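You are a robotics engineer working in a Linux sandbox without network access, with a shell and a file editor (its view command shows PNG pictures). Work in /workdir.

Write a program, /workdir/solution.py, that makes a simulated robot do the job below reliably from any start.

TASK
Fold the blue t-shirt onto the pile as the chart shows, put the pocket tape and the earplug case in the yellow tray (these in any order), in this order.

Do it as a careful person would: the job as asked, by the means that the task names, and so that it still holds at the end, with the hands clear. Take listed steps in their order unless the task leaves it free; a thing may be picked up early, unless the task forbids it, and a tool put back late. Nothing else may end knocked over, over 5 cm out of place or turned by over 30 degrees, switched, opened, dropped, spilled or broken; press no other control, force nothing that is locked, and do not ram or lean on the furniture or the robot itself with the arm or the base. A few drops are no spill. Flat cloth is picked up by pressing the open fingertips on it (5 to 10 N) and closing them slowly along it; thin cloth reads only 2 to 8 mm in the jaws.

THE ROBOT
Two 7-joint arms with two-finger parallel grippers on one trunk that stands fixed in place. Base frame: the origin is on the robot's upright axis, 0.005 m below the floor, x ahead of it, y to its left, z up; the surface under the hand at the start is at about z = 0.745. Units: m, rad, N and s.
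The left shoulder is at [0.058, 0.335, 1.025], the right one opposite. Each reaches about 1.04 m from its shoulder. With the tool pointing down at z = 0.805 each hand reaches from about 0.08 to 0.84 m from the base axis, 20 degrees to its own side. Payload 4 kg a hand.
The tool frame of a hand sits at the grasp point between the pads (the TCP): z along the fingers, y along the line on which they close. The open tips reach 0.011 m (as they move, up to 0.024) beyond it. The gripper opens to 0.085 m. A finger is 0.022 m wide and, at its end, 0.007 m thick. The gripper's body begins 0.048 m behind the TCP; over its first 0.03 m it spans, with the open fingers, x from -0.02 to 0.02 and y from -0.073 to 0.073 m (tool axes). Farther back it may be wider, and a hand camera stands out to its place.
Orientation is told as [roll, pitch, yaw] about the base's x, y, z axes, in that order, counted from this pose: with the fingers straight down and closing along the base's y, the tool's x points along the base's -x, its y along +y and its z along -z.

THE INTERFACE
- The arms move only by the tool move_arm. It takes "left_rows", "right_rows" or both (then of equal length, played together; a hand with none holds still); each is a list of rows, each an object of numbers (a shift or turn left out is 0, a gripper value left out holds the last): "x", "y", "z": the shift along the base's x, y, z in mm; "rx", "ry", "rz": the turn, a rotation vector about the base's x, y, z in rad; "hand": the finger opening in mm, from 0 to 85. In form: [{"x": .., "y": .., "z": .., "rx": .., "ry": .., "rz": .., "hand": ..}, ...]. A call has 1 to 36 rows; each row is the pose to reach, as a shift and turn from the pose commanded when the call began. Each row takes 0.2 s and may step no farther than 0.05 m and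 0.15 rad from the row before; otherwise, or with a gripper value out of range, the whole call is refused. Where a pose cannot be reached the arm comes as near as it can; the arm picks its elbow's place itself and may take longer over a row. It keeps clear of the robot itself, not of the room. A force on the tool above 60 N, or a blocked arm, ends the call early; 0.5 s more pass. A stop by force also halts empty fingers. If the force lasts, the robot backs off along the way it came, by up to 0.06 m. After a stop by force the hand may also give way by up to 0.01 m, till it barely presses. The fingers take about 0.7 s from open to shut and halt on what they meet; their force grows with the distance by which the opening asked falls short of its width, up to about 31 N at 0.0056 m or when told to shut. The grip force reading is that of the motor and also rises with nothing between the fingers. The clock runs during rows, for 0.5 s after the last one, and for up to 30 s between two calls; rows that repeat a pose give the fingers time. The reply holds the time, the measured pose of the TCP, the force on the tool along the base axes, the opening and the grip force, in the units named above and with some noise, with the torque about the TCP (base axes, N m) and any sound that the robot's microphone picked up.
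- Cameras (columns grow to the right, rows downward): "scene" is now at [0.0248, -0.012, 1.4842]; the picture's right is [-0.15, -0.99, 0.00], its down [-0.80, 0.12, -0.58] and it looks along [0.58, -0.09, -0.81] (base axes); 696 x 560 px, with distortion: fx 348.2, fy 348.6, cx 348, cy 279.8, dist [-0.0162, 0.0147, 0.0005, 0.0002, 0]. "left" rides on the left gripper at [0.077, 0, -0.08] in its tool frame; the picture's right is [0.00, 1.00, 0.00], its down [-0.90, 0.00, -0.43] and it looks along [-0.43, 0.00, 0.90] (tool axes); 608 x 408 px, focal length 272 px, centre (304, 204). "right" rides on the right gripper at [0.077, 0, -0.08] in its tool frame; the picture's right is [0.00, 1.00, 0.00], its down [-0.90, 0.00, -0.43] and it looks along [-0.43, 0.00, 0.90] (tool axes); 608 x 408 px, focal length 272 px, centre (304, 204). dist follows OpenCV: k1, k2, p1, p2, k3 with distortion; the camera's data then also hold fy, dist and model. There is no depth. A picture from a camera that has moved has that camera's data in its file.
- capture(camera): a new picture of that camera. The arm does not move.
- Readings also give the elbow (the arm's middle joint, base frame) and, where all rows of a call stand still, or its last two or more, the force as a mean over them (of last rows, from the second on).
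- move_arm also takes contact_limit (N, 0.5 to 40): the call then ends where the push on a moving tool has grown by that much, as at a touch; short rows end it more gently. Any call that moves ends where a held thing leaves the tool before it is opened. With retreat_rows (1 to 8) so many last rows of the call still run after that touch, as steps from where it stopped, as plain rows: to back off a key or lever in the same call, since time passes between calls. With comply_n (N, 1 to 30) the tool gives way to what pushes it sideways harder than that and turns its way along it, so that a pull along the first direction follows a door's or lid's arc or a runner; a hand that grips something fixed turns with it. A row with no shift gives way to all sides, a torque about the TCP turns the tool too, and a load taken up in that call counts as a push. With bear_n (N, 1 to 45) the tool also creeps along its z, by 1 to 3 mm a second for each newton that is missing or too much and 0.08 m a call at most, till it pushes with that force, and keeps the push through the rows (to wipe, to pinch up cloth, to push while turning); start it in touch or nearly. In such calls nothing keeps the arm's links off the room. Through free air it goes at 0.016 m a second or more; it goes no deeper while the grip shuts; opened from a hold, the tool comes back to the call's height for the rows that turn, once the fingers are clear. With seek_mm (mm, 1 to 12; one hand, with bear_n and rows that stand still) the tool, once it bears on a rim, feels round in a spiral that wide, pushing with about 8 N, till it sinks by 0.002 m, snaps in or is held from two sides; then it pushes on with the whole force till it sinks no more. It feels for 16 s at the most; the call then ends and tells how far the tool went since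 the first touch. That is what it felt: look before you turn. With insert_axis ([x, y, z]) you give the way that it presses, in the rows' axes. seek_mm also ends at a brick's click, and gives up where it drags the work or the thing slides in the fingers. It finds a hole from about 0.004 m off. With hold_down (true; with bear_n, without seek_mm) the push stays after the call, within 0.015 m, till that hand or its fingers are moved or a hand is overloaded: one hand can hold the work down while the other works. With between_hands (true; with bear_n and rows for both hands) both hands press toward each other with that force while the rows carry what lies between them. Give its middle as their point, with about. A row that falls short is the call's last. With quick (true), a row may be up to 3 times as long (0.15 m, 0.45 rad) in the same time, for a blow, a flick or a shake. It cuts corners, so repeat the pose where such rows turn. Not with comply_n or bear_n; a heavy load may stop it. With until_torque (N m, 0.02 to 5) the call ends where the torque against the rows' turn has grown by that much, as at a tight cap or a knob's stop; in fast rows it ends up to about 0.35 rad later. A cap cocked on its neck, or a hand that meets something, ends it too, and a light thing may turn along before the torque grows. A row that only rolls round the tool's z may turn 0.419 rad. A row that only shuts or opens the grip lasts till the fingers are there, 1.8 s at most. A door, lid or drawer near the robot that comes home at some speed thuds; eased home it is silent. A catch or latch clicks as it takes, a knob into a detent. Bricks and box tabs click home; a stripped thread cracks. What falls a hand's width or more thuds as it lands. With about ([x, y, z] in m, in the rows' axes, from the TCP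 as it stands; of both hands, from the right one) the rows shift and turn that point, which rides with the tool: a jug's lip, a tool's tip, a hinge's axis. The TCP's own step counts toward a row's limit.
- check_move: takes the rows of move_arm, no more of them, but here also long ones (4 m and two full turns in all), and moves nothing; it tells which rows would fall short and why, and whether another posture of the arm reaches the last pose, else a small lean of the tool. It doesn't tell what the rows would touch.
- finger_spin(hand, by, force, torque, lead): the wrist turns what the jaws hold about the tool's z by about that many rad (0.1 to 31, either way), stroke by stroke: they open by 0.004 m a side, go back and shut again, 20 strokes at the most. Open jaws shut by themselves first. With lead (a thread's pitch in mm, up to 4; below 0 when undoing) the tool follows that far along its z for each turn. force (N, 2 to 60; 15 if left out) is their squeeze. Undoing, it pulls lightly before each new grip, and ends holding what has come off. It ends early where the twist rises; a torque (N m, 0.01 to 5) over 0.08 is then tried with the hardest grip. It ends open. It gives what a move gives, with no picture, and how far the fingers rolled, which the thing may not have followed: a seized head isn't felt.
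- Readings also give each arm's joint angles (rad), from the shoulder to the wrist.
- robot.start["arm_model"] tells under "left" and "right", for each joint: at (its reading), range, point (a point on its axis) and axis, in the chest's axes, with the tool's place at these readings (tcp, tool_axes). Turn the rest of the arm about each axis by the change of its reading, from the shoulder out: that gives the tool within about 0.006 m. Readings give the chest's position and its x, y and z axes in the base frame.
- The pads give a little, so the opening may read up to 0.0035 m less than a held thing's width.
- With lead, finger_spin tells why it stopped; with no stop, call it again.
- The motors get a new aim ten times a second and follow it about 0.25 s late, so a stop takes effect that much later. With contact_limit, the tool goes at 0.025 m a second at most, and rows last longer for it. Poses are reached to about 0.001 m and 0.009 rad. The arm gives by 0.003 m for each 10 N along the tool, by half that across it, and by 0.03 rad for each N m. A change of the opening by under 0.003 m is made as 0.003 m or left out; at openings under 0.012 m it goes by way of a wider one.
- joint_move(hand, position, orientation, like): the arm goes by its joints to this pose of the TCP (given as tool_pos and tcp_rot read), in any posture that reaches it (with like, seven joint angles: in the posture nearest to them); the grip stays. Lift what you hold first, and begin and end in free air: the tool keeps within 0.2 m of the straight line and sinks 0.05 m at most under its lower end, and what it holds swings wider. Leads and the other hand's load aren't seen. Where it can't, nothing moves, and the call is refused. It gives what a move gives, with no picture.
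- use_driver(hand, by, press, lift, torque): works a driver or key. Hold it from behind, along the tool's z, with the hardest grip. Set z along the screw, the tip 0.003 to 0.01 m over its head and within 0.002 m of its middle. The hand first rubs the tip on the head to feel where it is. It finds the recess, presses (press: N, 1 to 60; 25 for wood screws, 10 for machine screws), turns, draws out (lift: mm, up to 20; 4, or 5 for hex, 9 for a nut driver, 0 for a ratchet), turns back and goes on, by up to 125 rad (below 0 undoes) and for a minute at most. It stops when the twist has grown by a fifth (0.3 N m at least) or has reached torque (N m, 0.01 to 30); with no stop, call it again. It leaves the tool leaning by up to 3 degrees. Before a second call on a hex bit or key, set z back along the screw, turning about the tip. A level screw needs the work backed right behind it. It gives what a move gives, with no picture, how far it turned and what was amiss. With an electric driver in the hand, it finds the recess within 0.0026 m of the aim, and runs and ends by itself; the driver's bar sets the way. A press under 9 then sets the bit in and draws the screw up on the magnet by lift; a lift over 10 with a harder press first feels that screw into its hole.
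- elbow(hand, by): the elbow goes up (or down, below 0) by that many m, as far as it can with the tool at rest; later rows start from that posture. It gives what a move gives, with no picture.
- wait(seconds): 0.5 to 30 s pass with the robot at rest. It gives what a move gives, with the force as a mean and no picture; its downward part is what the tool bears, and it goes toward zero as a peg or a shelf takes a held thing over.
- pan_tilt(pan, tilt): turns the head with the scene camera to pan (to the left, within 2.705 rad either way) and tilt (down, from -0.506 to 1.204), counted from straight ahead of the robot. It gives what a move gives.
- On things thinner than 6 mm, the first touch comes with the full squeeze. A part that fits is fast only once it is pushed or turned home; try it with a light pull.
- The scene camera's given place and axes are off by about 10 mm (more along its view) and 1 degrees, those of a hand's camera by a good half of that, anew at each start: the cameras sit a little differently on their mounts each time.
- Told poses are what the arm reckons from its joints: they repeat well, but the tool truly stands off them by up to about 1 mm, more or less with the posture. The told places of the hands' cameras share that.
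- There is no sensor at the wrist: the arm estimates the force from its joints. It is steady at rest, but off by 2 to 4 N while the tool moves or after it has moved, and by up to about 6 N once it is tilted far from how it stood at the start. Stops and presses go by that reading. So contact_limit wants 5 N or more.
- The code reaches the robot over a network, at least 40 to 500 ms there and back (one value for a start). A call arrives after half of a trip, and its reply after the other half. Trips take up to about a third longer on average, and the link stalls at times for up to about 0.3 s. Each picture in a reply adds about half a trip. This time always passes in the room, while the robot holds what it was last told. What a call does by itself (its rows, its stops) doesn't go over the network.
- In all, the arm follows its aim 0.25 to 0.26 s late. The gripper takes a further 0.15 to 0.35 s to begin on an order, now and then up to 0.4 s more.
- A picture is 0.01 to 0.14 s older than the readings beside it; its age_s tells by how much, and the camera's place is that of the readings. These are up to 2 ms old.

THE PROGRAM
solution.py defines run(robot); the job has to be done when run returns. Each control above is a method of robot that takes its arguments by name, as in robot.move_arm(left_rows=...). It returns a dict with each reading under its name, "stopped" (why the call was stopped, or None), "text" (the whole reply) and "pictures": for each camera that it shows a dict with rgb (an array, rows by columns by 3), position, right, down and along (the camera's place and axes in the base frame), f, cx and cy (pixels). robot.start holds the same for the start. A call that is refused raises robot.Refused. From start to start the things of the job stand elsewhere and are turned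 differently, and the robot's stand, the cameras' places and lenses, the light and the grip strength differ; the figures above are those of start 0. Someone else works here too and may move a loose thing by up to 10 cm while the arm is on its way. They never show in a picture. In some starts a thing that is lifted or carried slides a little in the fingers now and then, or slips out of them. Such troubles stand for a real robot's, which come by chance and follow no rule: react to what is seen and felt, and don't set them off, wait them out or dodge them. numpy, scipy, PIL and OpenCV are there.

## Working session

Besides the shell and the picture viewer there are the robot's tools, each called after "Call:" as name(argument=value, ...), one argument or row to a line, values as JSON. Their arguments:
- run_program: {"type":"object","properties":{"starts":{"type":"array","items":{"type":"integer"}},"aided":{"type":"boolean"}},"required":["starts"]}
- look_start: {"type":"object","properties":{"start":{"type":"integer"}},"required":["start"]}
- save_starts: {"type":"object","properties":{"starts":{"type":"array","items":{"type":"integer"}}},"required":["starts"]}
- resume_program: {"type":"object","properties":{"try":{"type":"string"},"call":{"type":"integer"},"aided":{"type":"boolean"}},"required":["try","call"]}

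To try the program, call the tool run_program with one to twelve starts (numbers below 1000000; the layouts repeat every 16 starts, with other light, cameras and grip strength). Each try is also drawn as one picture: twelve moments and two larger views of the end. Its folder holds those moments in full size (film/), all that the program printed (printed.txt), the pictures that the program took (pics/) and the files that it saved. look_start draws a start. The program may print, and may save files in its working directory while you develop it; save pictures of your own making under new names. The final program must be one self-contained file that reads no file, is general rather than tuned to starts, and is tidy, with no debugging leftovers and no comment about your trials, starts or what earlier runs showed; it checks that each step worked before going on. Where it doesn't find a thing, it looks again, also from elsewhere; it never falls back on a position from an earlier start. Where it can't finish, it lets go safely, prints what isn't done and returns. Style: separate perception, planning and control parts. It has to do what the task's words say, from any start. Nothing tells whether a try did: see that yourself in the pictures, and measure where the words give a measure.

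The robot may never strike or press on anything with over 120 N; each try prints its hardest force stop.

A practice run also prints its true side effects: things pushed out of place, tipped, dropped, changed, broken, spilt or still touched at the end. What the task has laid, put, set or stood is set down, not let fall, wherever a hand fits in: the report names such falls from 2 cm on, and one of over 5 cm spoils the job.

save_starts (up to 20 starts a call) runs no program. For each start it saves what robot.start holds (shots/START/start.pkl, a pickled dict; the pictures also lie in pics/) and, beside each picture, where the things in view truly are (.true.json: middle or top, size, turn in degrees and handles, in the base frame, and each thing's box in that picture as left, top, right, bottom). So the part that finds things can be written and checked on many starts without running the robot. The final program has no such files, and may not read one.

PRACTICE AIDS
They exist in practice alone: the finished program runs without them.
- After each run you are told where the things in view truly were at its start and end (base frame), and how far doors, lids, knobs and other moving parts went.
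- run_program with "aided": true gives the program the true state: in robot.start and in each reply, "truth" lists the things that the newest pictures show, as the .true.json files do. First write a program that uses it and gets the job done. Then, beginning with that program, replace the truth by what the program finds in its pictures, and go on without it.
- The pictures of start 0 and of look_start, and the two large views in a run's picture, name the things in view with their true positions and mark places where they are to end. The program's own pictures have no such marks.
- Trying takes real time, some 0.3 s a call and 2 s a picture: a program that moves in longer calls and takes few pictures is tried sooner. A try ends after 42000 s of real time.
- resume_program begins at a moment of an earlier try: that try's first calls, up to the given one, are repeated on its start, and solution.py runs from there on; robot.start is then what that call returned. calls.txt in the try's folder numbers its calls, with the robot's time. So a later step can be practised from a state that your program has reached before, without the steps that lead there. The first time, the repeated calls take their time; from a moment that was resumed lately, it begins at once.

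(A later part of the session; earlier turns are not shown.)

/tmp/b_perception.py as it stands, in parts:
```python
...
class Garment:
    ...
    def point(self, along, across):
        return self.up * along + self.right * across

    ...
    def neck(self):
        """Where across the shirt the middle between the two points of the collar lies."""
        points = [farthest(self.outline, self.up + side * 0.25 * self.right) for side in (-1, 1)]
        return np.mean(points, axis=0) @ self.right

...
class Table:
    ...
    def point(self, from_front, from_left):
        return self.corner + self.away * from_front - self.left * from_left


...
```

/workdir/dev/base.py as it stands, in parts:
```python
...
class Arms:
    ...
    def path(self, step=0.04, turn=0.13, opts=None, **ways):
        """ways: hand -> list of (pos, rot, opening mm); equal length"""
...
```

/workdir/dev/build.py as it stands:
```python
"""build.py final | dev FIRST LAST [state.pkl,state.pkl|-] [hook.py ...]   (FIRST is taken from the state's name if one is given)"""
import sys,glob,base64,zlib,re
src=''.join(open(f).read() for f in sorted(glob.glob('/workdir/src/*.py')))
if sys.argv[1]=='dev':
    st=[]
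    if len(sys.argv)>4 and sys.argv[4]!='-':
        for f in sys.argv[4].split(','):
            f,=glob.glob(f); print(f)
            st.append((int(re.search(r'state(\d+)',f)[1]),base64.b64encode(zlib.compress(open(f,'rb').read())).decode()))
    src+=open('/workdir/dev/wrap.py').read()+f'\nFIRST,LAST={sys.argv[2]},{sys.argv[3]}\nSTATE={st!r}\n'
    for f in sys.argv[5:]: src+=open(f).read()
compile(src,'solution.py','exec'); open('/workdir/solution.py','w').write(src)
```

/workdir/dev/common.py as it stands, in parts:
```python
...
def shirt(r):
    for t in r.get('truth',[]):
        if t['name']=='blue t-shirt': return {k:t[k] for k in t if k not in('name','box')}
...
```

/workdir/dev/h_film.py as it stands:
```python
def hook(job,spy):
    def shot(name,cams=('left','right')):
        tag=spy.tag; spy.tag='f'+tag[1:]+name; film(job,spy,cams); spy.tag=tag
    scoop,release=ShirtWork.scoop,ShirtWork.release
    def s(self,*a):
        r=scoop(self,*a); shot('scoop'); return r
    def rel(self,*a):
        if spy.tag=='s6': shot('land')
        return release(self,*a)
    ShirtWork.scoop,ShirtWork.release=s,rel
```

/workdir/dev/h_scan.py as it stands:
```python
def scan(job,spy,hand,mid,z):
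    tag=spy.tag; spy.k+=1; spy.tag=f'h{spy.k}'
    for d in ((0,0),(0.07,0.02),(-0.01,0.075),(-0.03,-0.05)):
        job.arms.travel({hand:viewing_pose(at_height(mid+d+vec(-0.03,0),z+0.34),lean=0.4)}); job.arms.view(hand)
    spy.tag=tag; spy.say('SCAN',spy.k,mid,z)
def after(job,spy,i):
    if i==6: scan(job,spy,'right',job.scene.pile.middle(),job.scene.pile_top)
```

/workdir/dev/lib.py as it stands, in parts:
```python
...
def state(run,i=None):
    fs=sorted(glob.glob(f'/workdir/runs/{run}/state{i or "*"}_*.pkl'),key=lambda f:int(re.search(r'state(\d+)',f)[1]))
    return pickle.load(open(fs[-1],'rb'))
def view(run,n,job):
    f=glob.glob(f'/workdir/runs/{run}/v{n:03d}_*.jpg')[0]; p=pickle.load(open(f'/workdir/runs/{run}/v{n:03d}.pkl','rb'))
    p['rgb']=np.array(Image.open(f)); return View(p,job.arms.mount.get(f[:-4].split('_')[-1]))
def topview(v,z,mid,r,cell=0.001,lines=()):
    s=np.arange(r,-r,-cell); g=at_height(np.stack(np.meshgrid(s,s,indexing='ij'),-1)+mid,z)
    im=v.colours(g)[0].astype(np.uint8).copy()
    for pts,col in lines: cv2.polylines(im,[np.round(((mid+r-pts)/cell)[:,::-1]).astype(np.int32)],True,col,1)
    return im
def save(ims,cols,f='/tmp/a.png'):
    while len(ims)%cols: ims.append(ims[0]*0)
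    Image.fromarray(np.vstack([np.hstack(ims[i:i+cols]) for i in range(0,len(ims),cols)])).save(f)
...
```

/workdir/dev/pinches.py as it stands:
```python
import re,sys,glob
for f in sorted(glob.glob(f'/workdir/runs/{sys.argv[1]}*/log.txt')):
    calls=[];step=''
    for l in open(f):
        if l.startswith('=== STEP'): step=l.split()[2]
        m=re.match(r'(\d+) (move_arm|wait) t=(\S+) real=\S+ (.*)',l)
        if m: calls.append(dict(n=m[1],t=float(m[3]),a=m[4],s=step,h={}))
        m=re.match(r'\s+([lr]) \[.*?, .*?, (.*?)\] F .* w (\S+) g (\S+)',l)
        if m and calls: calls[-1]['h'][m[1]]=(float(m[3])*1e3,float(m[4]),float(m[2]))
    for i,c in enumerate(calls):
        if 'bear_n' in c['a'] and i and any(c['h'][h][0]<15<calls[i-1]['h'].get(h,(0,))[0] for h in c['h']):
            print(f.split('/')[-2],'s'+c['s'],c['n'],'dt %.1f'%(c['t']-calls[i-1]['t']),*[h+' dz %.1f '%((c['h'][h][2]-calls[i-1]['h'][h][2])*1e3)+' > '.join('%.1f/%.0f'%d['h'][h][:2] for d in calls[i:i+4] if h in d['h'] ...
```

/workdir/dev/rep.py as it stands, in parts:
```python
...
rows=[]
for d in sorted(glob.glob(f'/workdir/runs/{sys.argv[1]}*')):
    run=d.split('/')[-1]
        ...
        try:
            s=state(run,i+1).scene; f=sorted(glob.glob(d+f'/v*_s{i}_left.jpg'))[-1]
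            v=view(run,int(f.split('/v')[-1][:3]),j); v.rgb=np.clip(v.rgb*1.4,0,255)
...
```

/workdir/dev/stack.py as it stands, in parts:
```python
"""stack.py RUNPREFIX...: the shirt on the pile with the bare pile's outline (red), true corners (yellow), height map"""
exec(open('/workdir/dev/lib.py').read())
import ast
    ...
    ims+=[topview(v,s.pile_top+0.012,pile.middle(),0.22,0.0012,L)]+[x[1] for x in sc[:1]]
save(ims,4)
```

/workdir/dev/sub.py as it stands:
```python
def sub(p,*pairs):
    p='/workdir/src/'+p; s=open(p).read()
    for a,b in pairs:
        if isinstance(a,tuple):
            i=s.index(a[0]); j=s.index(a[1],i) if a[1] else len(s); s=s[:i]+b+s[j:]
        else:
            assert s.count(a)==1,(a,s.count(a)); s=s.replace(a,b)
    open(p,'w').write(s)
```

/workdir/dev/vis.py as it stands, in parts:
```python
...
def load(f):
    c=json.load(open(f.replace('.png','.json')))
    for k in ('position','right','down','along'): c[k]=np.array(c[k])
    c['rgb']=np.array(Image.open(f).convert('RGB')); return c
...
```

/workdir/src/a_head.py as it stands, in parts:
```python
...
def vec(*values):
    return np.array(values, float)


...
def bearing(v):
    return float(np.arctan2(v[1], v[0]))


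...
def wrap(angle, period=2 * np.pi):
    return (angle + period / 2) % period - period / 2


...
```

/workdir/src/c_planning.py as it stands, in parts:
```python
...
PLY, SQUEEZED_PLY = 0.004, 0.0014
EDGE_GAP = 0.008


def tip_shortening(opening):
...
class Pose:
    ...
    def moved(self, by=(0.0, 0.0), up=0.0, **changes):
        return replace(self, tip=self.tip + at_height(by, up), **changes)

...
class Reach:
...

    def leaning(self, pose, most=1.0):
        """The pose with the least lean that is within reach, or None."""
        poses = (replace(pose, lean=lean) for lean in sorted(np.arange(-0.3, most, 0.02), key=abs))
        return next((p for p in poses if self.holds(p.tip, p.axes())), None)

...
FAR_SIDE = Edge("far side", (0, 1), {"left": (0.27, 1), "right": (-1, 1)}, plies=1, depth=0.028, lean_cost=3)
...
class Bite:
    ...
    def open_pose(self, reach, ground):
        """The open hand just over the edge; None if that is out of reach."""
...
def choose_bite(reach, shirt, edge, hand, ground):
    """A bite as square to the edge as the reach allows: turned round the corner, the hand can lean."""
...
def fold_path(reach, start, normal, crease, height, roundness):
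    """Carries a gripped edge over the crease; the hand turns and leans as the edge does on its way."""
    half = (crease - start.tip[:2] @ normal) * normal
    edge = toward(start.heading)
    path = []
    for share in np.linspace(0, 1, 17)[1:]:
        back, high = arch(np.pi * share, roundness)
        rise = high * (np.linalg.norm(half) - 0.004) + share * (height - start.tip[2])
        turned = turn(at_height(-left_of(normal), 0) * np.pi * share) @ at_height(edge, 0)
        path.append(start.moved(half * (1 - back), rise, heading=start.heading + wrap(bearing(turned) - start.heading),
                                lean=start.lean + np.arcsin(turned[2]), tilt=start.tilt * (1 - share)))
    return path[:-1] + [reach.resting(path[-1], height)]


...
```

```bash
cd /workdir && cat > /tmp/e.py <<'E'
exec(open('/workdir/dev/sub.py').read())
sub('c_planning.py',('''        path.append(start.moved(half * (1 - back), rise, heading=start.heading + wrap(bearing(turned) - start.heading),
                                lean=start.lean + np.arcsin(turned[2]), tilt=start.tilt * (1 - share)))
''','''        path.append(start.moved(half * (1 - back), rise, heading=start.heading + wrap(bearing(turned) - start.heading),
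                                lean=min(MOST_LEAN, start.lean + np.arcsin(turned[2])), tilt=start.tilt * (1 - share)))
'''),('EDGE_GAP = 0.008\n','EDGE_GAP = 0.008\nMOST_LEAN = 1.0\n'),('def leaning(self, pose, most=1.0):','def leaning(self, pose):'),('np.arange(-0.3, most, 0.02)','np.arange(-0.3, MOST_LEAN, 0.02)'))
E
python3 /tmp/e.py
cat >> /tmp/t.py <<'E'
s=state(run,3).scene
for dx in (0.02,0.04,0.06,0.08):
    sh.outline=o+vec(dx,0)
    try: b=choose_bite(r,sh,FAR_SIDE,'left',s.ground); print(dx,b.open_pose(r,s.ground).lean)
    except Unfinished as e: print(dx,e)
for k in range(36):
    t=json.load(open(glob.glob(f'shots/{k}/pics/*scene.true.json')[0]))
    t=t if isinstance(t,list) else t.get('things',t)
    print(k,[x['own_corners'][3][:2] for x in t if x['name']=='blue t-shirt'],end='; ')
E
python3 /tmp/t.py | tail -6;  python3 dev/build.py dev 0 10 - dev/h_film.py dev/h_scan.py
```

```text
    [0.434 0.24 ] [0.451 0.174] 0.0 0.0
0.02 0.7400000000000009
0.04 0.840000000000001
0.06 0.9600000000000011
0.08 a corner of the far side is out of reach
0 [[1.094, -0.013]]; 1 [[1.1, -0.099]]; 2 [[1.033, 0.045]]; 3 [[1.096, -0.065]]; 4 [[1.116, 0.04]]; 5 [[1.044, -0.097]]; 6 [[1.09, 0.038]]; 7 [[1.054, -0.087]]; 8 [[1.045, -0.126]]; 9 [[1.051, 0.039]]; 10 [[1.13, -0.003]]; 11 [[1.097, -0.143]]; 12 [[1.133, -0.13]]; 13 [[1.076, -0.017]]; 14 [[1.144, -0.069]]; 15 [[1.074, -0.042]]; 16 [[1.094, -0.013]]; 17 [[1.1, -0.099]]; 18 [[1.033, 0.045]]; 19 [[1.096, -0.065]]; 20 [[1.115, 0.04]]; 21 [[1.044, -0.097]]; 22 [[1.09, 0.038]]; 23 [[1.054, -0.087]]; 24 [[1.045, -0.126]]; 25 [[1.051, 0.039]]; 26 [[1.13, -0.003]]; 27 [[1.097, -0.143]]; 28 [[1.133, -0.13]]; 29 [[1.076, -0.017]]; 30 [[1.144, -0.069]]; 31 [[1.074, -0.042]]; 32 [[1.094, -0.013]]; 33 [[1.1, -0.099]]; 34 [[1.033,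 0.045]]; 35 [[1.096, -0.065]]; 
```

Call:
run_program(
  starts=[48,49,52,53,54,56,57,58,59,61,62,63],
  aided=true,
)

```text
start 48: the program ran to its end; ended at 541 s after 281 calls; force stops 0; side effects: none; picture: runs/022_start48/film.png
truly, at the start (base frame, m): blue t-shirt middle [0.732, -0.196, 0.747], its own corners (two of the hem, then the upper outer ends) [[0.981, -0.563, 0.747], [0.484, -0.563, 0.747], [0.37, -0.014, 0.747], [1.094, -0.013, 0.746]], the middle of its top edge [0.732, 0.118, 0.747], 100% lying open; pocket tape middle [0.387, 0.184, 0.758], turned -173.0 degrees; yellow tray top [0.537, 0.229, 0.749], turned -90.0 degrees; earplug case middle [0.394, 0.355, 0.755], turned 70.0 degrees; yellow tray middle [0.537, 0.229, 0.76], turned -90.0 degrees
truly, at the end (base frame, m): blue t-shirt middle [0.558, -0.772, 0.796], its own corners (two of the hem, then the upper outer ends) [[0.696, -0.725, 0.801], [0.72, -0.806, 0.794], [0.585, -0.709, 0.811], [0.567, -0.843, 0.794]], the middle of its top edge [0.734, -0.756, 0.788], 28% lying open; pocket tape middle [0.503, 0.231, 0.762], turned 180.0 degrees; yellow tray top [0.537, 0.23, 0.749], turned -90.0 degrees; earplug case middle [0.573, 0.231, 0.759], turned 1.0 degrees; folded t-shirt middle [0.584, -0.76, 0.774], turned -85.0 degrees; folded t-shirt middle [0.6, -0.758, 0.754], turned -87.0 degrees
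real 3516

start 49: the program ran to its end; ended at 494 s after 208 calls; force stops 0; side effects: ww tray was pushed out of place; ww pile was pushed out of place; picture: runs/022_start49/film.png
truly, at the start (base frame, m): blue t-shirt middle [0.723, -0.247, 0.745], its own corners (two of the hem, then the upper outer ends) [[0.937, -0.636, 0.745], [0.442, -0.59, 0.745], [0.379, -0.033, 0.744], [1.1, -0.099, 0.744]], the middle of its top edge [0.751, 0.065, 0.745], 100% lying open; pocket tape middle [0.423, 0.203, 0.756], turned -82.0 degrees; yellow tray top [0.567, 0.193, 0.747], turned -95.0 degrees; earplug case middle [0.41, 0.288, 0.753], turned -131.0 degrees; yellow tray middle [0.567, 0.193, 0.758], turned -95.0 degrees
truly, at the end (base frame, m): blue t-shirt middle [0.462, -0.76, 0.794], its own corners (two of the hem, then the upper outer ends) [[0.603, -0.819, 0.791], [0.544, -0.894, 0.797], [0.527, -0.731, 0.808], [0.425, -0.838, 0.792]], the middle of its top edge [0.616, -0.845, 0.784], 27% lying open; pocket tape middle [0.748, 0.349, 0.756], turned 85.0 degrees; yellow tray top [0.894, 0.29, 0.747], turned -95.0 degrees; earplug case middle [0.742, 0.29, 0.753], turned -95.0 degrees; folded t-shirt middle [0.472, -0.766, 0.772], turned -119.0 degrees; folded t-shirt middle [0.48, -0.77, 0.752], turned -121.0 degrees
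FAILED in push_pile_back Unfinished('the pile is not back in its place')
real 3333

start 52: the program ran to its end; ended at 499 s after 281 calls; force stops 0; side effects: none; picture: runs/022_start52/film.png
truly, at the start (base frame, m): blue t-shirt middle [0.759, -0.153, 0.741], its own corners (two of the hem, then the upper outer ends) [[1.018, -0.513, 0.741], [0.521, -0.527, 0.741], [0.392, 0.019, 0.741], [1.116, 0.04, 0.741]], the middle of its top edge [0.75, 0.16, 0.741], 100% lying open; pocket tape middle [0.455, 0.119, 0.752], turned -89.0 degrees; yellow tray top [0.552, 0.266, 0.743], turned -88.0 degrees; earplug case middle [0.497, 0.417, 0.749], turned -22.0 degrees; yellow tray middle [0.552, 0.266, 0.754], turned -88.0 degrees
truly, at the end (base frame, m): blue t-shirt middle [0.553, -0.734, 0.796], its own corners (two of the hem, then the upper outer ends) [[0.577, -0.773, 0.798], [0.717, -0.767, 0.783], [0.616, -0.652, 0.784], [0.61, -0.793, 0.805]], the middle of its top edge [0.749, -0.702, 0.78], 27% lying open; pocket tape middle [0.521, 0.266, 0.756], turned 3.0 degrees; yellow tray top [0.553, 0.266, 0.743], turned -88.0 degrees; earplug case middle [0.589, 0.267, 0.753], turned 2.0 degrees; folded t-shirt middle [0.59, -0.709, 0.769], turned -88.0 degrees; folded t-shirt middle [0.608, -0.713, 0.748], turned -90.0 degrees; yellow tray middle [0.553, 0.266, 0.754], turned -88.0 degrees
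real 3527

start 53: the program ran to its end; ended at 605 s after 259 calls; force stops 0; side effects: none; picture: runs/022_start53/film.png
truly, at the start (base frame, m): blue t-shirt middle [0.683, -0.281, 0.741], its own corners (two of the hem, then the upper outer ends) [[0.932, -0.647, 0.74], [0.435, -0.649, 0.74], [0.32, -0.1, 0.74], [1.044, -0.097, 0.74]], the middle of its top edge [0.682, 0.032, 0.74], 100% lying open; pocket tape middle [0.359, 0.125, 0.752], turned -89.0 degrees; yellow tray top [0.486, 0.143, 0.743], turned -90.0 degrees; earplug case middle [0.395, 0.287, 0.749], turned -93.0 degrees; yellow tray middle [0.486, 0.143, 0.754], turned -90.0 degrees
truly, at the end (base frame, m): blue t-shirt middle [0.504, -0.855, 0.789], its own corners (two of the hem, then the upper outer ends) [[0.643, -0.761, 0.788], [0.65, -0.905, 0.79], [0.517, -0.78, 0.792], [0.538, -0.933, 0.797]], the middle of its top edge [0.666, -0.779, 0.78], 28% lying open; pocket tape middle [0.457, 0.142, 0.756], turned 1.0 degrees; yellow tray top [0.486, 0.142, 0.743], turned -90.0 degrees; earplug case middle [0.523, 0.142, 0.753], turned 0.0 degrees
real 3249

start 54: the program ran to its end; ended at 236 s after 111 calls; force stops 0; side effects: ww tray was pushed out of place; ww tee is still touched; picture: runs/022_start54/film.png
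truly, at the start (base frame, m): blue t-shirt middle [0.732, -0.153, 0.744], its own corners (two of the hem, then the upper outer ends) [[0.989, -0.514, 0.744], [0.492, -0.526, 0.744], [0.366, 0.021, 0.744], [1.09, 0.038, 0.744]], the middle of its top edge [0.725, 0.16, 0.744], 100% lying open; pocket tape middle [0.396, 0.403, 0.755], turned 95.0 degrees; yellow tray top [0.527, 0.267, 0.746], turned -89.0 degrees; earplug case middle [0.382, 0.235, 0.752], turned -47.0 degrees; yellow tray middle [0.527, 0.267, 0.757], turned -89.0 degrees
truly, at the end (base frame, m): blue t-shirt middle [0.555, -0.045, 0.746], its own corners (two of the hem, then the upper outer ends) [[0.732, -0.413, 0.755], [0.482, -0.399, 0.757], [0.576, 0.142, 0.752], [0.855, 0.118, 0.747]], the middle of its top edge [0.508, 0.265, 0.744], 78% lying open; pocket tape middle [0.675, 0.449, 0.755], turned 91.0 degrees; yellow tray top [0.824, 0.404, 0.746], turned -89.0 degrees; earplug case middle [0.676, 0.385, 0.752], turned 92.0 degrees; yellow tray middle [0.824, 0.404, 0.757], turned -89.0 degrees; folded t-shirt middle [0.573, -0.737, 0.772], turned -88.0 degrees; folded t-shirt middle [0.591, -0.744, 0.751], turned -91.0 degrees; folding chart middle [0.923, -0.745, 0.875], turned -89.0 degrees
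FAILED in fold_far_side Unfinished('a move fell short (out of reach)')
real 1445

start 56: the program ran to its end; ended at 374 s after 184 calls; force stops 0; side effects: ww tray was pushed out of place; picture: runs/022_start56/film.png
truly, at the start (base frame, m): blue t-shirt middle [0.668, -0.274, 0.743], its own corners (two of the hem, then the upper outer ends) [[0.882, -0.663, 0.743], [0.387, -0.618, 0.743], [0.324, -0.06, 0.742], [1.045, -0.126, 0.742]], the middle of its top edge [0.696, 0.037, 0.743], 100% lying open; pocket tape middle [0.405, 0.045, 0.754], turned -56.0 degrees; yellow tray top [0.512, 0.166, 0.745], turned -95.0 degrees; earplug case middle [0.422, 0.3, 0.751], turned -6.0 degrees; yellow tray middle [0.512, 0.166, 0.756], turned -95.0 degrees
truly, at the end (base frame, m): blue t-shirt middle [0.562, 0.069, 0.752], its own corners (two of the hem, then the upper outer ends) [[0.656, 0.181, 0.751], [0.51, 0.201, 0.77], [0.642, 0.135, 0.746], [0.484, 0.143, 0.76]], the middle of its top edge [0.6, 0.275, 0.743], 30% lying open; pocket tape middle [0.743, 0.333, 0.754], turned 86.0 degrees; yellow tray top [0.887, 0.275, 0.745], turned -96.0 degrees; earplug case middle [0.738, 0.275, 0.751], turned 85.0 degrees
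FAILED in draw_pile_near Unfinished('the shirt does not slide')
real 2466

start 57: the program ran to its end; ended at 622 s after 267 calls; force stops 0; side effects: none; picture: runs/022_start57/film.png
truly, at the start (base frame, m): blue t-shirt middle [0.7, -0.165, 0.733], its own corners (two of the hem, then the upper outer ends) [[0.971, -0.517, 0.732], [0.474, -0.547, 0.732], [0.328, -0.005, 0.732], [1.051, 0.039, 0.732]], the middle of its top edge [0.682, 0.147, 0.732], 100% lying open; pocket tape middle [0.357, 0.099, 0.743], turned -52.0 degrees; yellow tray top [0.48, 0.247, 0.734], turned -87.0 degrees; earplug case middle [0.383, 0.372, 0.74], turned -9.0 degrees; yellow tray middle [0.48, 0.247, 0.745], turned -87.0 degrees
truly, at the end (base frame, m): blue t-shirt middle [0.551, -0.752, 0.781], its own corners (two of the hem, then the upper outer ends) [[0.71, -0.739, 0.782], [0.711, -0.799, 0.779], [0.581, -0.692, 0.795], [0.563, -0.842, 0.779]], the middle of its top edge [0.721, -0.743, 0.786], 26% lying open; pocket tape middle [0.445, 0.248, 0.747], turned 6.0 degrees; yellow tray top [0.48, 0.249, 0.734], turned -87.0 degrees; earplug case middle [0.513, 0.252, 0.744], turned 3.0 degrees; folded t-shirt middle [0.57, -0.749, 0.76], turned -90.0 degrees; folded t-shirt middle [0.588, -0.758, 0.74], turned -92.0 degrees; yellow tray middle [0.48, 0.249, 0.745], turned -87.0 degrees
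real 3468

start 58: the program ran to its end; ended at 426 s after 227 calls; force stops 0; side effects: ww pile was pushed out of place; ww tray was pushed out of place; picture: runs/022_start58/film.png
truly, at the start (base frame, m): blue t-shirt middle [0.769, -0.189, 0.742], its own corners (two of the hem, then the upper outer ends) [[1.022, -0.554, 0.742], [0.524, -0.559, 0.742], [0.406, -0.011, 0.741], [1.13, -0.003, 0.741]], the middle of its top edge [0.766, 0.124, 0.742], 100% lying open; pocket tape middle [0.483, 0.115, 0.753], turned -98.0 degrees; yellow tray top [0.57, 0.234, 0.744], turned -89.0 degrees; earplug case middle [0.405, 0.309, 0.75], turned -103.0 degrees; yellow tray middle [0.57, 0.234, 0.755], turned -89.0 degrees
truly, at the end (base frame, m): blue t-shirt middle [0.557, -0.782, 0.79], its own corners (two of the hem, then the upper outer ends) [[0.566, -0.958, 0.791], [0.479, -0.931, 0.788], [0.611, -0.813, 0.798], [0.469, -0.786, 0.789]], the middle of its top edge [0.539, -0.95, 0.787], 28% lying open; pocket tape middle [0.701, 0.416, 0.753], turned 91.0 degrees; yellow tray top [0.85, 0.372, 0.744], turned -90.0 degrees; earplug case middle [0.702, 0.357, 0.75], turned -89.0 degrees; folded t-shirt middle [0.553, -0.797, 0.769], turned 174.0 degrees; folded t-shirt middle [0.542, -0.809, 0.749], turned 174.0 degrees
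FAILED in push_pile_back Unfinished('the pile is not back in its place')
real 3625

start 59: the program ran to its end; ended at 649 s after 268 calls; force stops 0; side effects: none; picture: runs/022_start59/film.png
truly, at the start (base frame, m): blue t-shirt middle [0.726, -0.307, 0.745], its own corners (two of the hem, then the upper outer ends) [[0.956, -0.686, 0.744], [0.459, -0.662, 0.744], [0.373, -0.107, 0.744], [1.097, -0.143, 0.744]], the middle of its top edge [0.742, 0.006, 0.744], 100% lying open; pocket tape middle [0.385, 0.092, 0.756], turned -77.0 degrees; yellow tray top [0.552, 0.127, 0.747], turned -93.0 degrees; earplug case middle [0.43, 0.203, 0.753], turned 146.0 degrees; yellow tray middle [0.552, 0.127, 0.758], turned -93.0 degrees
truly, at the end (base frame, m): blue t-shirt middle [0.492, -0.851, 0.793], its own corners (two of the hem, then the upper outer ends) [[0.653, -0.852, 0.792], [0.602, -0.97, 0.794], [0.54, -0.798, 0.81], [0.488, -0.929, 0.792]], the middle of its top edge [0.666, -0.885, 0.784], 28% lying open; pocket tape middle [0.52, 0.128, 0.76], turned -5.0 degrees; yellow tray top [0.553, 0.127, 0.747], turned -93.0 degrees; earplug case middle [0.587, 0.124, 0.757], turned 177.0 degrees
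real 3866

start 61: the program ran to its end; ended at 490 s after 211 calls; force stops 1, the hardest at 75 N; side effects: ww tray was pushed out of place; ww pile was pushed out of place; ww tee is still touched; picture: runs/022_start61/film.png
truly, at the start (base frame, m): blue t-shirt middle [0.714, -0.199, 0.741], its own corners (two of the hem, then the upper outer ends) [[0.962, -0.567, 0.74], [0.465, -0.566, 0.74], [0.352, -0.016, 0.74], [1.076, -0.017, 0.74]], the middle of its top edge [0.714, 0.114, 0.74], 100% lying open; pocket tape middle [0.372, 0.381, 0.751], turned -125.0 degrees; yellow tray top [0.519, 0.226, 0.742], turned -90.0 degrees; earplug case middle [0.449, 0.094, 0.748], turned 162.0 degrees; yellow tray middle [0.519, 0.226, 0.753], turned -90.0 degrees
truly, at the end (base frame, m): blue t-shirt middle [0.43, -0.674, 0.79], its own corners (two of the hem, then the upper outer ends) [[0.491, -0.815, 0.786], [0.411, -0.828, 0.791], [0.488, -0.666, 0.799], [0.357, -0.712, 0.787]], the middle of its top edge [0.479, -0.841, 0.785], 26% lying open; pocket tape middle [0.694, 0.312, 0.751], turned 89.0 degrees; yellow tray top [0.831, 0.35, 0.742], turned -90.0 degrees; earplug case middle [0.695, 0.394, 0.748], turned -91.0 degrees; folded t-shirt middle [0.439, -0.693, 0.768], turned -159.0 degrees; folded t-shirt middle [0.433, -0.704, 0.748], turned -160.0 degrees
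FAILED in push_pile_back Unfinished('a move fell short (stopped in row 4 (right hand): the force on the tool passed its limit at 75 N (the readings are from after the stop); the commanded pose is now the measured one)')
real 3469

start 62: the program ran to its end; ended at 532 s after 275 calls; force stops 0; side effects: none; picture: runs/022_start62/film.png
truly, at the start (base frame, m): blue t-shirt middle [0.776, -0.238, 0.752], its own corners (two of the hem, then the upper outer ends) [[1.011, -0.614, 0.751], [0.513, -0.596, 0.751], [0.421, -0.042, 0.751], [1.144, -0.069, 0.751]], the middle of its top edge [0.787, 0.075, 0.751], 100% lying open; pocket tape middle [0.438, 0.088, 0.762], turned -77.0 degrees; yellow tray top [0.596, 0.194, 0.753], turned -92.0 degrees; earplug case middle [0.429, 0.166, 0.759], turned -120.0 degrees; yellow tray middle [0.596, 0.194, 0.764], turned -92.0 degrees
truly, at the end (base frame, m): blue t-shirt middle [0.546, -0.804, 0.801], its own corners (two of the hem, then the upper outer ends) [[0.7, -0.766, 0.799], [0.677, -0.894, 0.804], [0.555, -0.76, 0.802], [0.553, -0.887, 0.798]], the middle of its top edge [0.719, -0.784, 0.79], 28% lying open; pocket tape middle [0.562, 0.194, 0.766], turned -4.0 degrees; yellow tray top [0.595, 0.193, 0.753], turned -92.0 degrees; earplug case middle [0.628, 0.192, 0.763], turned 178.0 degrees; folded t-shirt middle [0.561, -0.802, 0.779], turned -89.0 degrees
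real 3858

start 63: the program ran to its end; ended at 553 s after 271 calls; force stops 0; side effects: none; picture: runs/022_start63/film.png
truly, at the start (base frame, m): blue t-shirt middle [0.719, -0.238, 0.734], its own corners (two of the hem, then the upper outer ends) [[0.982, -0.596, 0.734], [0.485, -0.615, 0.734], [0.351, -0.07, 0.733], [1.074, -0.042, 0.733]], the middle of its top edge [0.707, 0.075, 0.733], 100% lying open; pocket tape middle [0.35, 0.121, 0.745], turned -78.0 degrees; yellow tray top [0.508, 0.179, 0.736], turned -88.0 degrees; earplug case middle [0.445, 0.286, 0.742], turned 16.0 degrees; yellow tray middle [0.508, 0.179, 0.747], turned -88.0 degrees
truly, at the end (base frame, m): blue t-shirt middle [0.608, -0.843, 0.783], its own corners (two of the hem, then the upper outer ends) [[0.741, -0.745, 0.781], [0.764, -0.866, 0.784], [0.615, -0.77, 0.791], [0.648, -0.908, 0.784]], the middle of its top edge [0.766, -0.771, 0.776], 27% lying open; pocket tape middle [0.478, 0.179, 0.749], turned 4.0 degrees; yellow tray top [0.508, 0.18, 0.736], turned -88.0 degrees; earplug case middle [0.541, 0.182, 0.746], turned 3.0 degrees
real 3104
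```

```bash
cd /workdir; python3 dev/pinches.py 022 | sed -E 's/dz \S+ //g; s/dt \S+ //; s/022_start//; s/([0-9.]+\/[0-9]+)( > [0-9.]+\/[0-9]+)* > ([0-9.]+\/[0-9]+)/\1>\3/g' | awk '{if($1!=p){printf "\n%s:",$1; p=$1}; $1="";$3=""; printf "%s",$0}'; echo; python3 - <<'E'
s=open('/workdir/dev/stack.py').read().replace("save(ims,4)","save([cv2.resize(i,(260,260),interpolation=cv2.INTER_AREA) for i in ims] if len(ims)>12 else ims,6 if len(ims)>12 else 4)")
open('/workdir/dev/stack.py','w').write(s)
E
python3 dev/stack.py 022
```

```text
48: s2  l 2.5/10>2.0/39 | r 2.0/39>2.0/39 | s3  l 3.2/11>2.7/38 | r 2.5/39>2.0/39 | s4  l 4.5/6>4.5/5 | r 4.7/7>4.5/6 | s6  l 7.3/26>4.5/39 | r 9.2/38>8.5/34 |
49: s2  l 2.3/22>2.1/22 | r 2.1/15>1.6/44 | s3  l 3.9/9>2.9/44 | r 3.1/9>2.3/44 | s4  l 3.9/14>3.1/43 | r 3.9/28>3.6/44 | s6  l 8.3/43>7.3/38 | r 8.3/44>7.3/40 |
52: s2  l 2.9/6>2.5/21 | r 2.9/5>2.5/21 | s3  l 3.6/4>2.9/21 | r 1.4/21>2.2/21 | s4  l 2.9/21>2.9/21 | r 4.0/21>4.0/21 | s6  l 6.5/17>6.5/16 | r 10.8/19>10.4/18 |
53: s2  l 2.0/30>2.0/29 | r 1.6/35>1.2/33 | s3  l 2.0/42>2.0/42 | r 3.2/6>2.4/39 | s4  l 2.4/42>2.4/42 | r 3.2/42>3.2/41 | s6  l 8.8/42>7.6/39 | r 8.8/42>7.6/40 |
54: s2  l 2.4/10>1.9/25 | r 3.1/6>2.4/25 | s3  l 4.8/4>4.8/3 | r 3.1/4>2.4/24 |
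56: s2  l 2.4/25>2.4/25 | r 2.0/22>2.0/22 | s3  l 4.0/8>2.9/30 | r 2.4/10>2.4/32 | s4  l 4.0/8>2.9/32 | r 3.5/10>3.3/31 |
57: s2  l 2.0/27>2.0/27 | r 2.4/28>2.4/28 | s3  l 3.2/9>2.7/38 | r 3.6/9>2.4/39 | s4  l 4.4/13>3.6/39 | r 4.0/38>4.0/39 | s6  l 8.4/38>7.6/35 | r 8.8/38>7.6/38 |
58: s2  l 1.9/34>1.9/33 | r 2.9/6>1.9/33 | s3  l 3.6/8>2.9/34 | r 1.7/2>0.0/27 | s3  r 2.4/34>2.4/34 | s4  l 5.3/4>3.1/34 | r 7.7/9>3.6/34 | s6  l 10.1/30>8.4/26 | r 8.9/34>7.7/31 |
59: s2  l 2.7/7>2.1/28 | r 2.1/12>1.5/29 | s3  l 3.6/8>2.7/29 | r 2.7/11>2.4/28 | s4  l 2.7/29 | r 4.5/7>4.5/7 | s6  l 8.1/25>6.9/22 | r 8.7/28>8.1/28 |
61: s2  l 2.3/21>2.3/25 | r 2.9/8>2.3/25 | s3  l 4.0/6>2.9/24 | r 4.0/25>4.0/24 | s4  l 3.6/26>3.2/25 | r 5.2/25>5.2/25 | s6  l 9.6/25>8.5/22 | r 9.6/24>8.8/21 |
62: s2  l 3.1/6>2.7/21 | r 2.7/4>2.0/20 | s3  l 2.7/4>2.3/21 | r 1.6/21>1.6/21 | s4  l 4.3/6>4.3/5 | r 7.0/7>3.9/21 | s6  l 11.3/18>10.9/17 | r 10.9/19>10.5/18 |
63: s2  l 2.3/15>2.1/35 | r 2.1/12>2.1/34 | s3  l 3.6/11>2.7/35 | r 2.3/9>2.1/35 | s4  l 4.4/11>3.2/34 | r 4.0/12>2.7/35 | s6  l 8.8/27>7.6/24 | r 9.7/30>8.4/24 |
022_start48 pile 0.350 0.269 stack 0.354 0.280 corners [[134, -130], [-183, -122], [-169, 142], [154, 128]] hem [[119, -28], [136, 54]] neck [154, 6] top 37 true pile [[3, -2]]
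022_start49 pile 0.352 0.271 stack 0.354 0.279 corners [[-149, -130], [-164, 129], [149, 139], [161, -131]] hem [[144, -18], [129, 77]] neck [168, 0] top 41 true pile [[4, 2]]
022_start52 pile 0.348 0.267 stack 0.365 0.268 corners [[156, -122], [-194, -75], [-167, 142], [152, 130]] hem [[-13, 63], [127, 60]] neck [160, -3] top 50 true pile [[1, 1]]
022_start53 pile 0.354 0.273 stack 0.367 0.286 corners [[153, -141], [-161, -127], [-150, 146], [149, 140]] hem [[150, -51], [117, 88]] neck [166, -27] top 43 true pile [[-3, -1]]
022_start57 pile 0.351 0.270 stack 0.345 0.275 corners [[-168, -118], [-156, 142], [156, 126], [152, -133]] hem [[145, -11], [147, 48]] neck [156, -7] top 44 true pile [[5, 2]]
022_start58 pile 0.347 0.268 stack 0.339 0.279 corners [[-154, -152], [-172, 124], [151, 129], [170, -136]] hem [[159, -33], [145, 53]] neck [155, -8] top 32 true pile [[3, -1]]
022_start59 pile 0.351 0.271 stack 0.349 0.283 corners [[-168, -139], [-168, 137], [141, 136], [142, -143]] hem [[141, -36], [119, 90]] neck [160, -6] top 39 true pile [[5, -1]]
022_start61 pile 0.352 0.271 stack 0.349 0.275 corners [[-159, -140], [-170, 123], [153, 124], [154, -132]] hem [[137, -12], [123, 66]] neck [158, 9] top 39 true pile [[2, -1]]
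022_start62 pile 0.352 0.270 stack 0.356 0.284 corners [[-158, -140], [-160, 134], [165, 115], [153, -140]] hem [[142, -35], [116, 93]] neck [160, -16] top 45 true pile [[3, 0]]
022_start63 pile 0.352 0.270 stack 0.347 0.275 corners [[146, -135], [-167, -137], [-167, 142], [151, 126]] hem [[144, -36], [117, 83]] neck [156, -2] top 37 true pile [[3, -7]]
```

View /tmp/a.png

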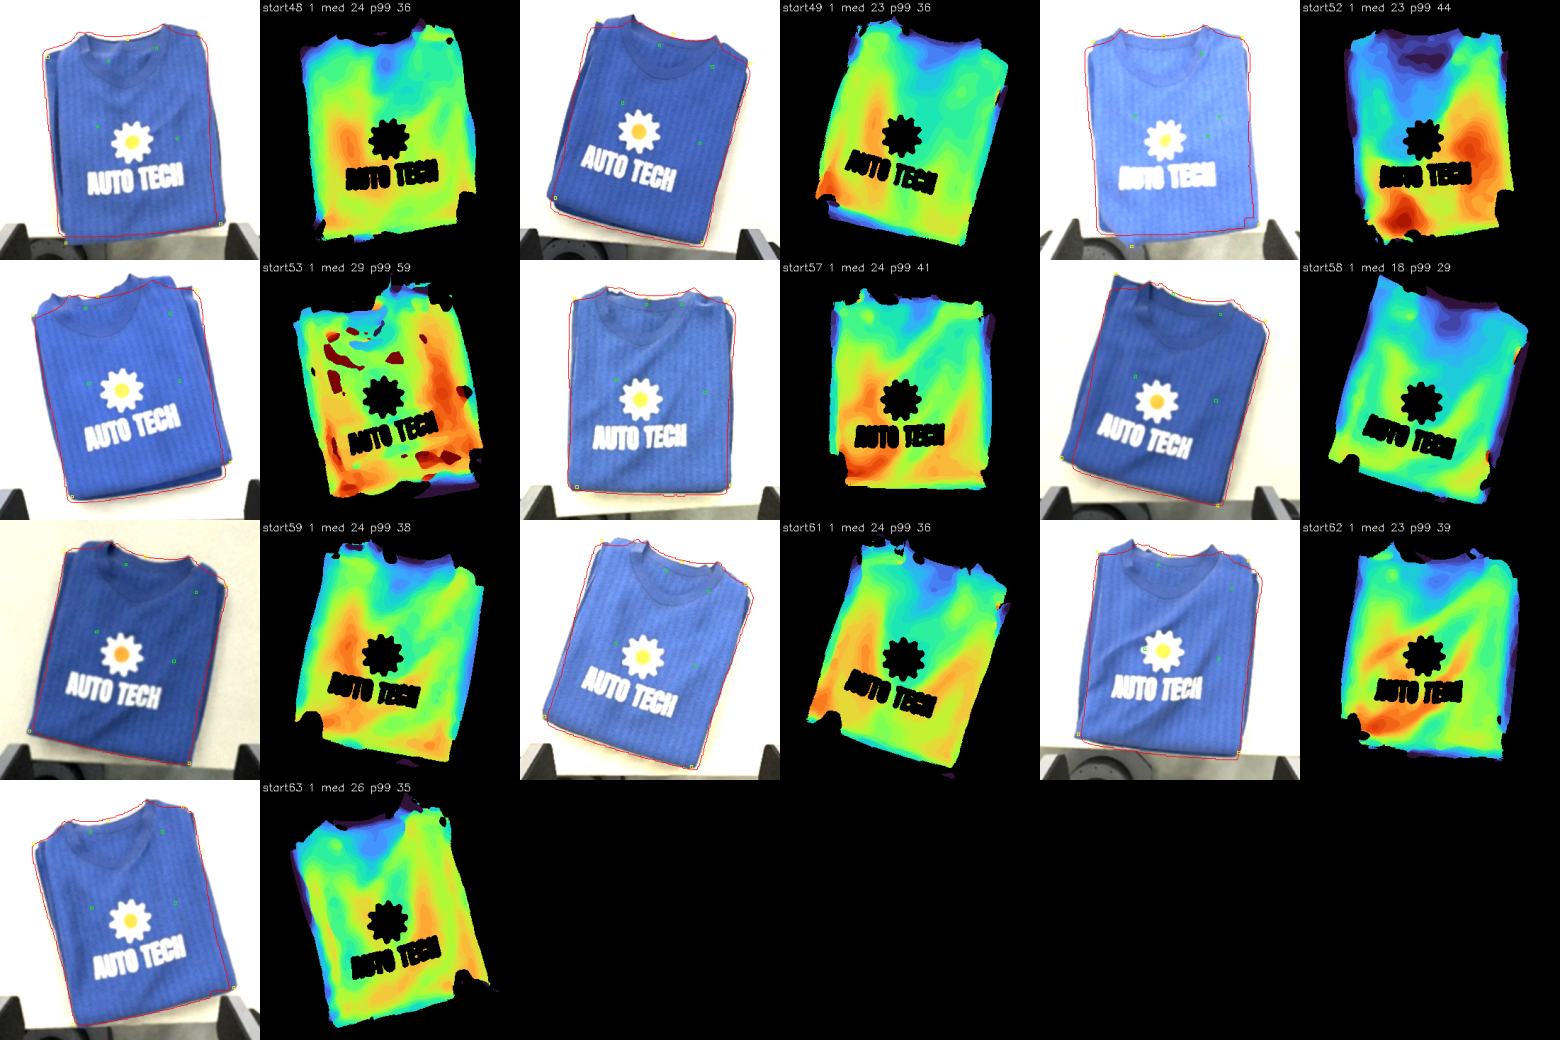

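```bash
cd /workdir; grep -B7 Traceback runs/022_start54/log.txt | cut -c1-600; sed -n '/STEP 5/,/Traceback/p' runs/022_start56/log.txt | grep -A1 "bear_n" | grep -v "^--" | cut -c1-110; cat > dev/stage.py <<'E'
"""stage.py RUN STEP [starts]: the shirt after a step, from the left hand's last view"""
exec(open('/workdir/dev/lib.py').read())
ims=[]; i=int(sys.argv[2])
for d in sorted(glob.glob(f'/workdir/runs/{sys.argv[1]}*')):
    run=d.split('/')[-1]
    if len(sys.argv)>3 and run.split('start')[1] not in sys.argv[3:]: continue
    fs=sorted(glob.glob(d+f'/v*_s{i}_left.jpg'))
    if not fs or not glob.glob(d+f'/state{i+1}_*'): continue
    j=state(run,i+1); s=j.scene
    v=view(run,int(fs[-1].split('/v')[-1][:3]),j); v.rgb=np.clip((v.rgb-20)*2.0,0,255)
    im=topview(v,s.ground+0.01,s.shirt.point(s.shirt.top-0.18,s.shirt.sides[0]+0.135),0.21,0.0014)
    cv2.putText(im,f'{run[9:]} L {s.shirt.length:.3f} W {s.shirt.width:.3f} n {s.shirt.neck()-s.shirt.sides.mean():.3f}',(60,15),0,0.45,(255,0,0)); ims.append(im)
save(ims,min(4,len(ims)))
E
python3 dev/stage.py 022 3; cp /tmp/a.png /tmp/b.png; python3 dev/stage.py 022 4
```

```text
106 move_arm t=226.8 real=1288 {'left_rows': 2}
      l [0.8635, 0.1131, 0.7707] F [1.6, 2.4, 7.5] w 0.0043 g 3.0 q [ 0.   1.4 -0.7  0.4  0.2  1.   0.6]
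107 move_arm t=233.2 real=1401 {'left_rows': 2}
      l [0.8636, 0.1128, 0.7707] F [2.2, 1.7, 6.6] w 0.0048 g 3.1 q [ 0.   1.4 -0.6  0.4  0.2  1.   0.6]
108 move_arm t=234.6 real=1426 {'left_rows': 2, 'right_rows': 2}
      l [0.8594, 0.1093, 0.7746] F [1.3, -2.7, -3.0] w 0.0043 g 2.8 q [ 0.   1.4 -0.6  0.4  0.2  1.   0.6]
      r [0.7327, -0.3983, 0.7783] F [-0.6, 0.4, -0.1] w 0.0024 g 24.4 q [-0.2  1.4 -0.8  0.4  0.9  1.6 -1.6]
Traceback (most recent call last):
162 move_arm t=337.9 real=2201 {'right_rows': 3, 'bear_n': 5}
      r [0.5529, 0.0595, 0.7705] F [0.3, -0.1, 3.3] w 0.0851 g 0.0 q [ 0.3  1.3 -1.2  1.1  1.1  1.4  0.3]
163 move_arm t=339.3 real=2221 {'right_rows': 3, 'bear_n': 5}
      r [0.5527, 0.0594, 0.7691] F [0.0, 1.0, 4.8] w 0.0851 g 0.1 q [ 0.3  1.3 -1.2  1.1  1.1  1.4  0.3]
164 move_arm t=341.6 real=2256 {'right_rows': 8, 'bear_n': 5}
      r [0.5423, -0.0718, 0.7642] F [-0.5, 1.7, 2.9] w 0.0851 g 0.0 q [-0.   1.2 -1.1  1.4  1.1  1.2  0.2]
170 move_arm t=352.9 real=2287 {'right_rows': 3, 'bear_n': 5}
      r [0.5442, 0.0437, 0.7713] F [1.9, -1.9, 1.9] w 0.0851 g 0.0 q [ 0.2  1.3 -1.1  1.1  1.1  1.3  0.2]
171 move_arm t=355.2 real=2327 {'right_rows': 8, 'bear_n': 5}
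      r [0.5344, -0.0844, 0.7636] F [-2.1, 1.1, 2.0] w 0.0851 g 0.2 q [-0.1  1.2 -1.1  1.5  1.1  1.2  0.2]
177 move_arm t=366.4 real=2390 {'right_rows': 3, 'bear_n': 5}
      r [0.5426, -0.0463, 0.7721] F [1.3, 1.1, 1.4] w 0.0851 g 0.1 q [ 0.   1.2 -1.1  1.4  1.1  1.2  0.2]
178 move_arm t=367.8 real=2416 {'right_rows': 3, 'bear_n': 5}
      r [0.5377, -0.0976, 0.7689] F [-0.2, 2.4, 1.6] w 0.0851 g 0.3 q [-0.1  1.2 -1.1  1.5  1.1  1.2  0.3]
```

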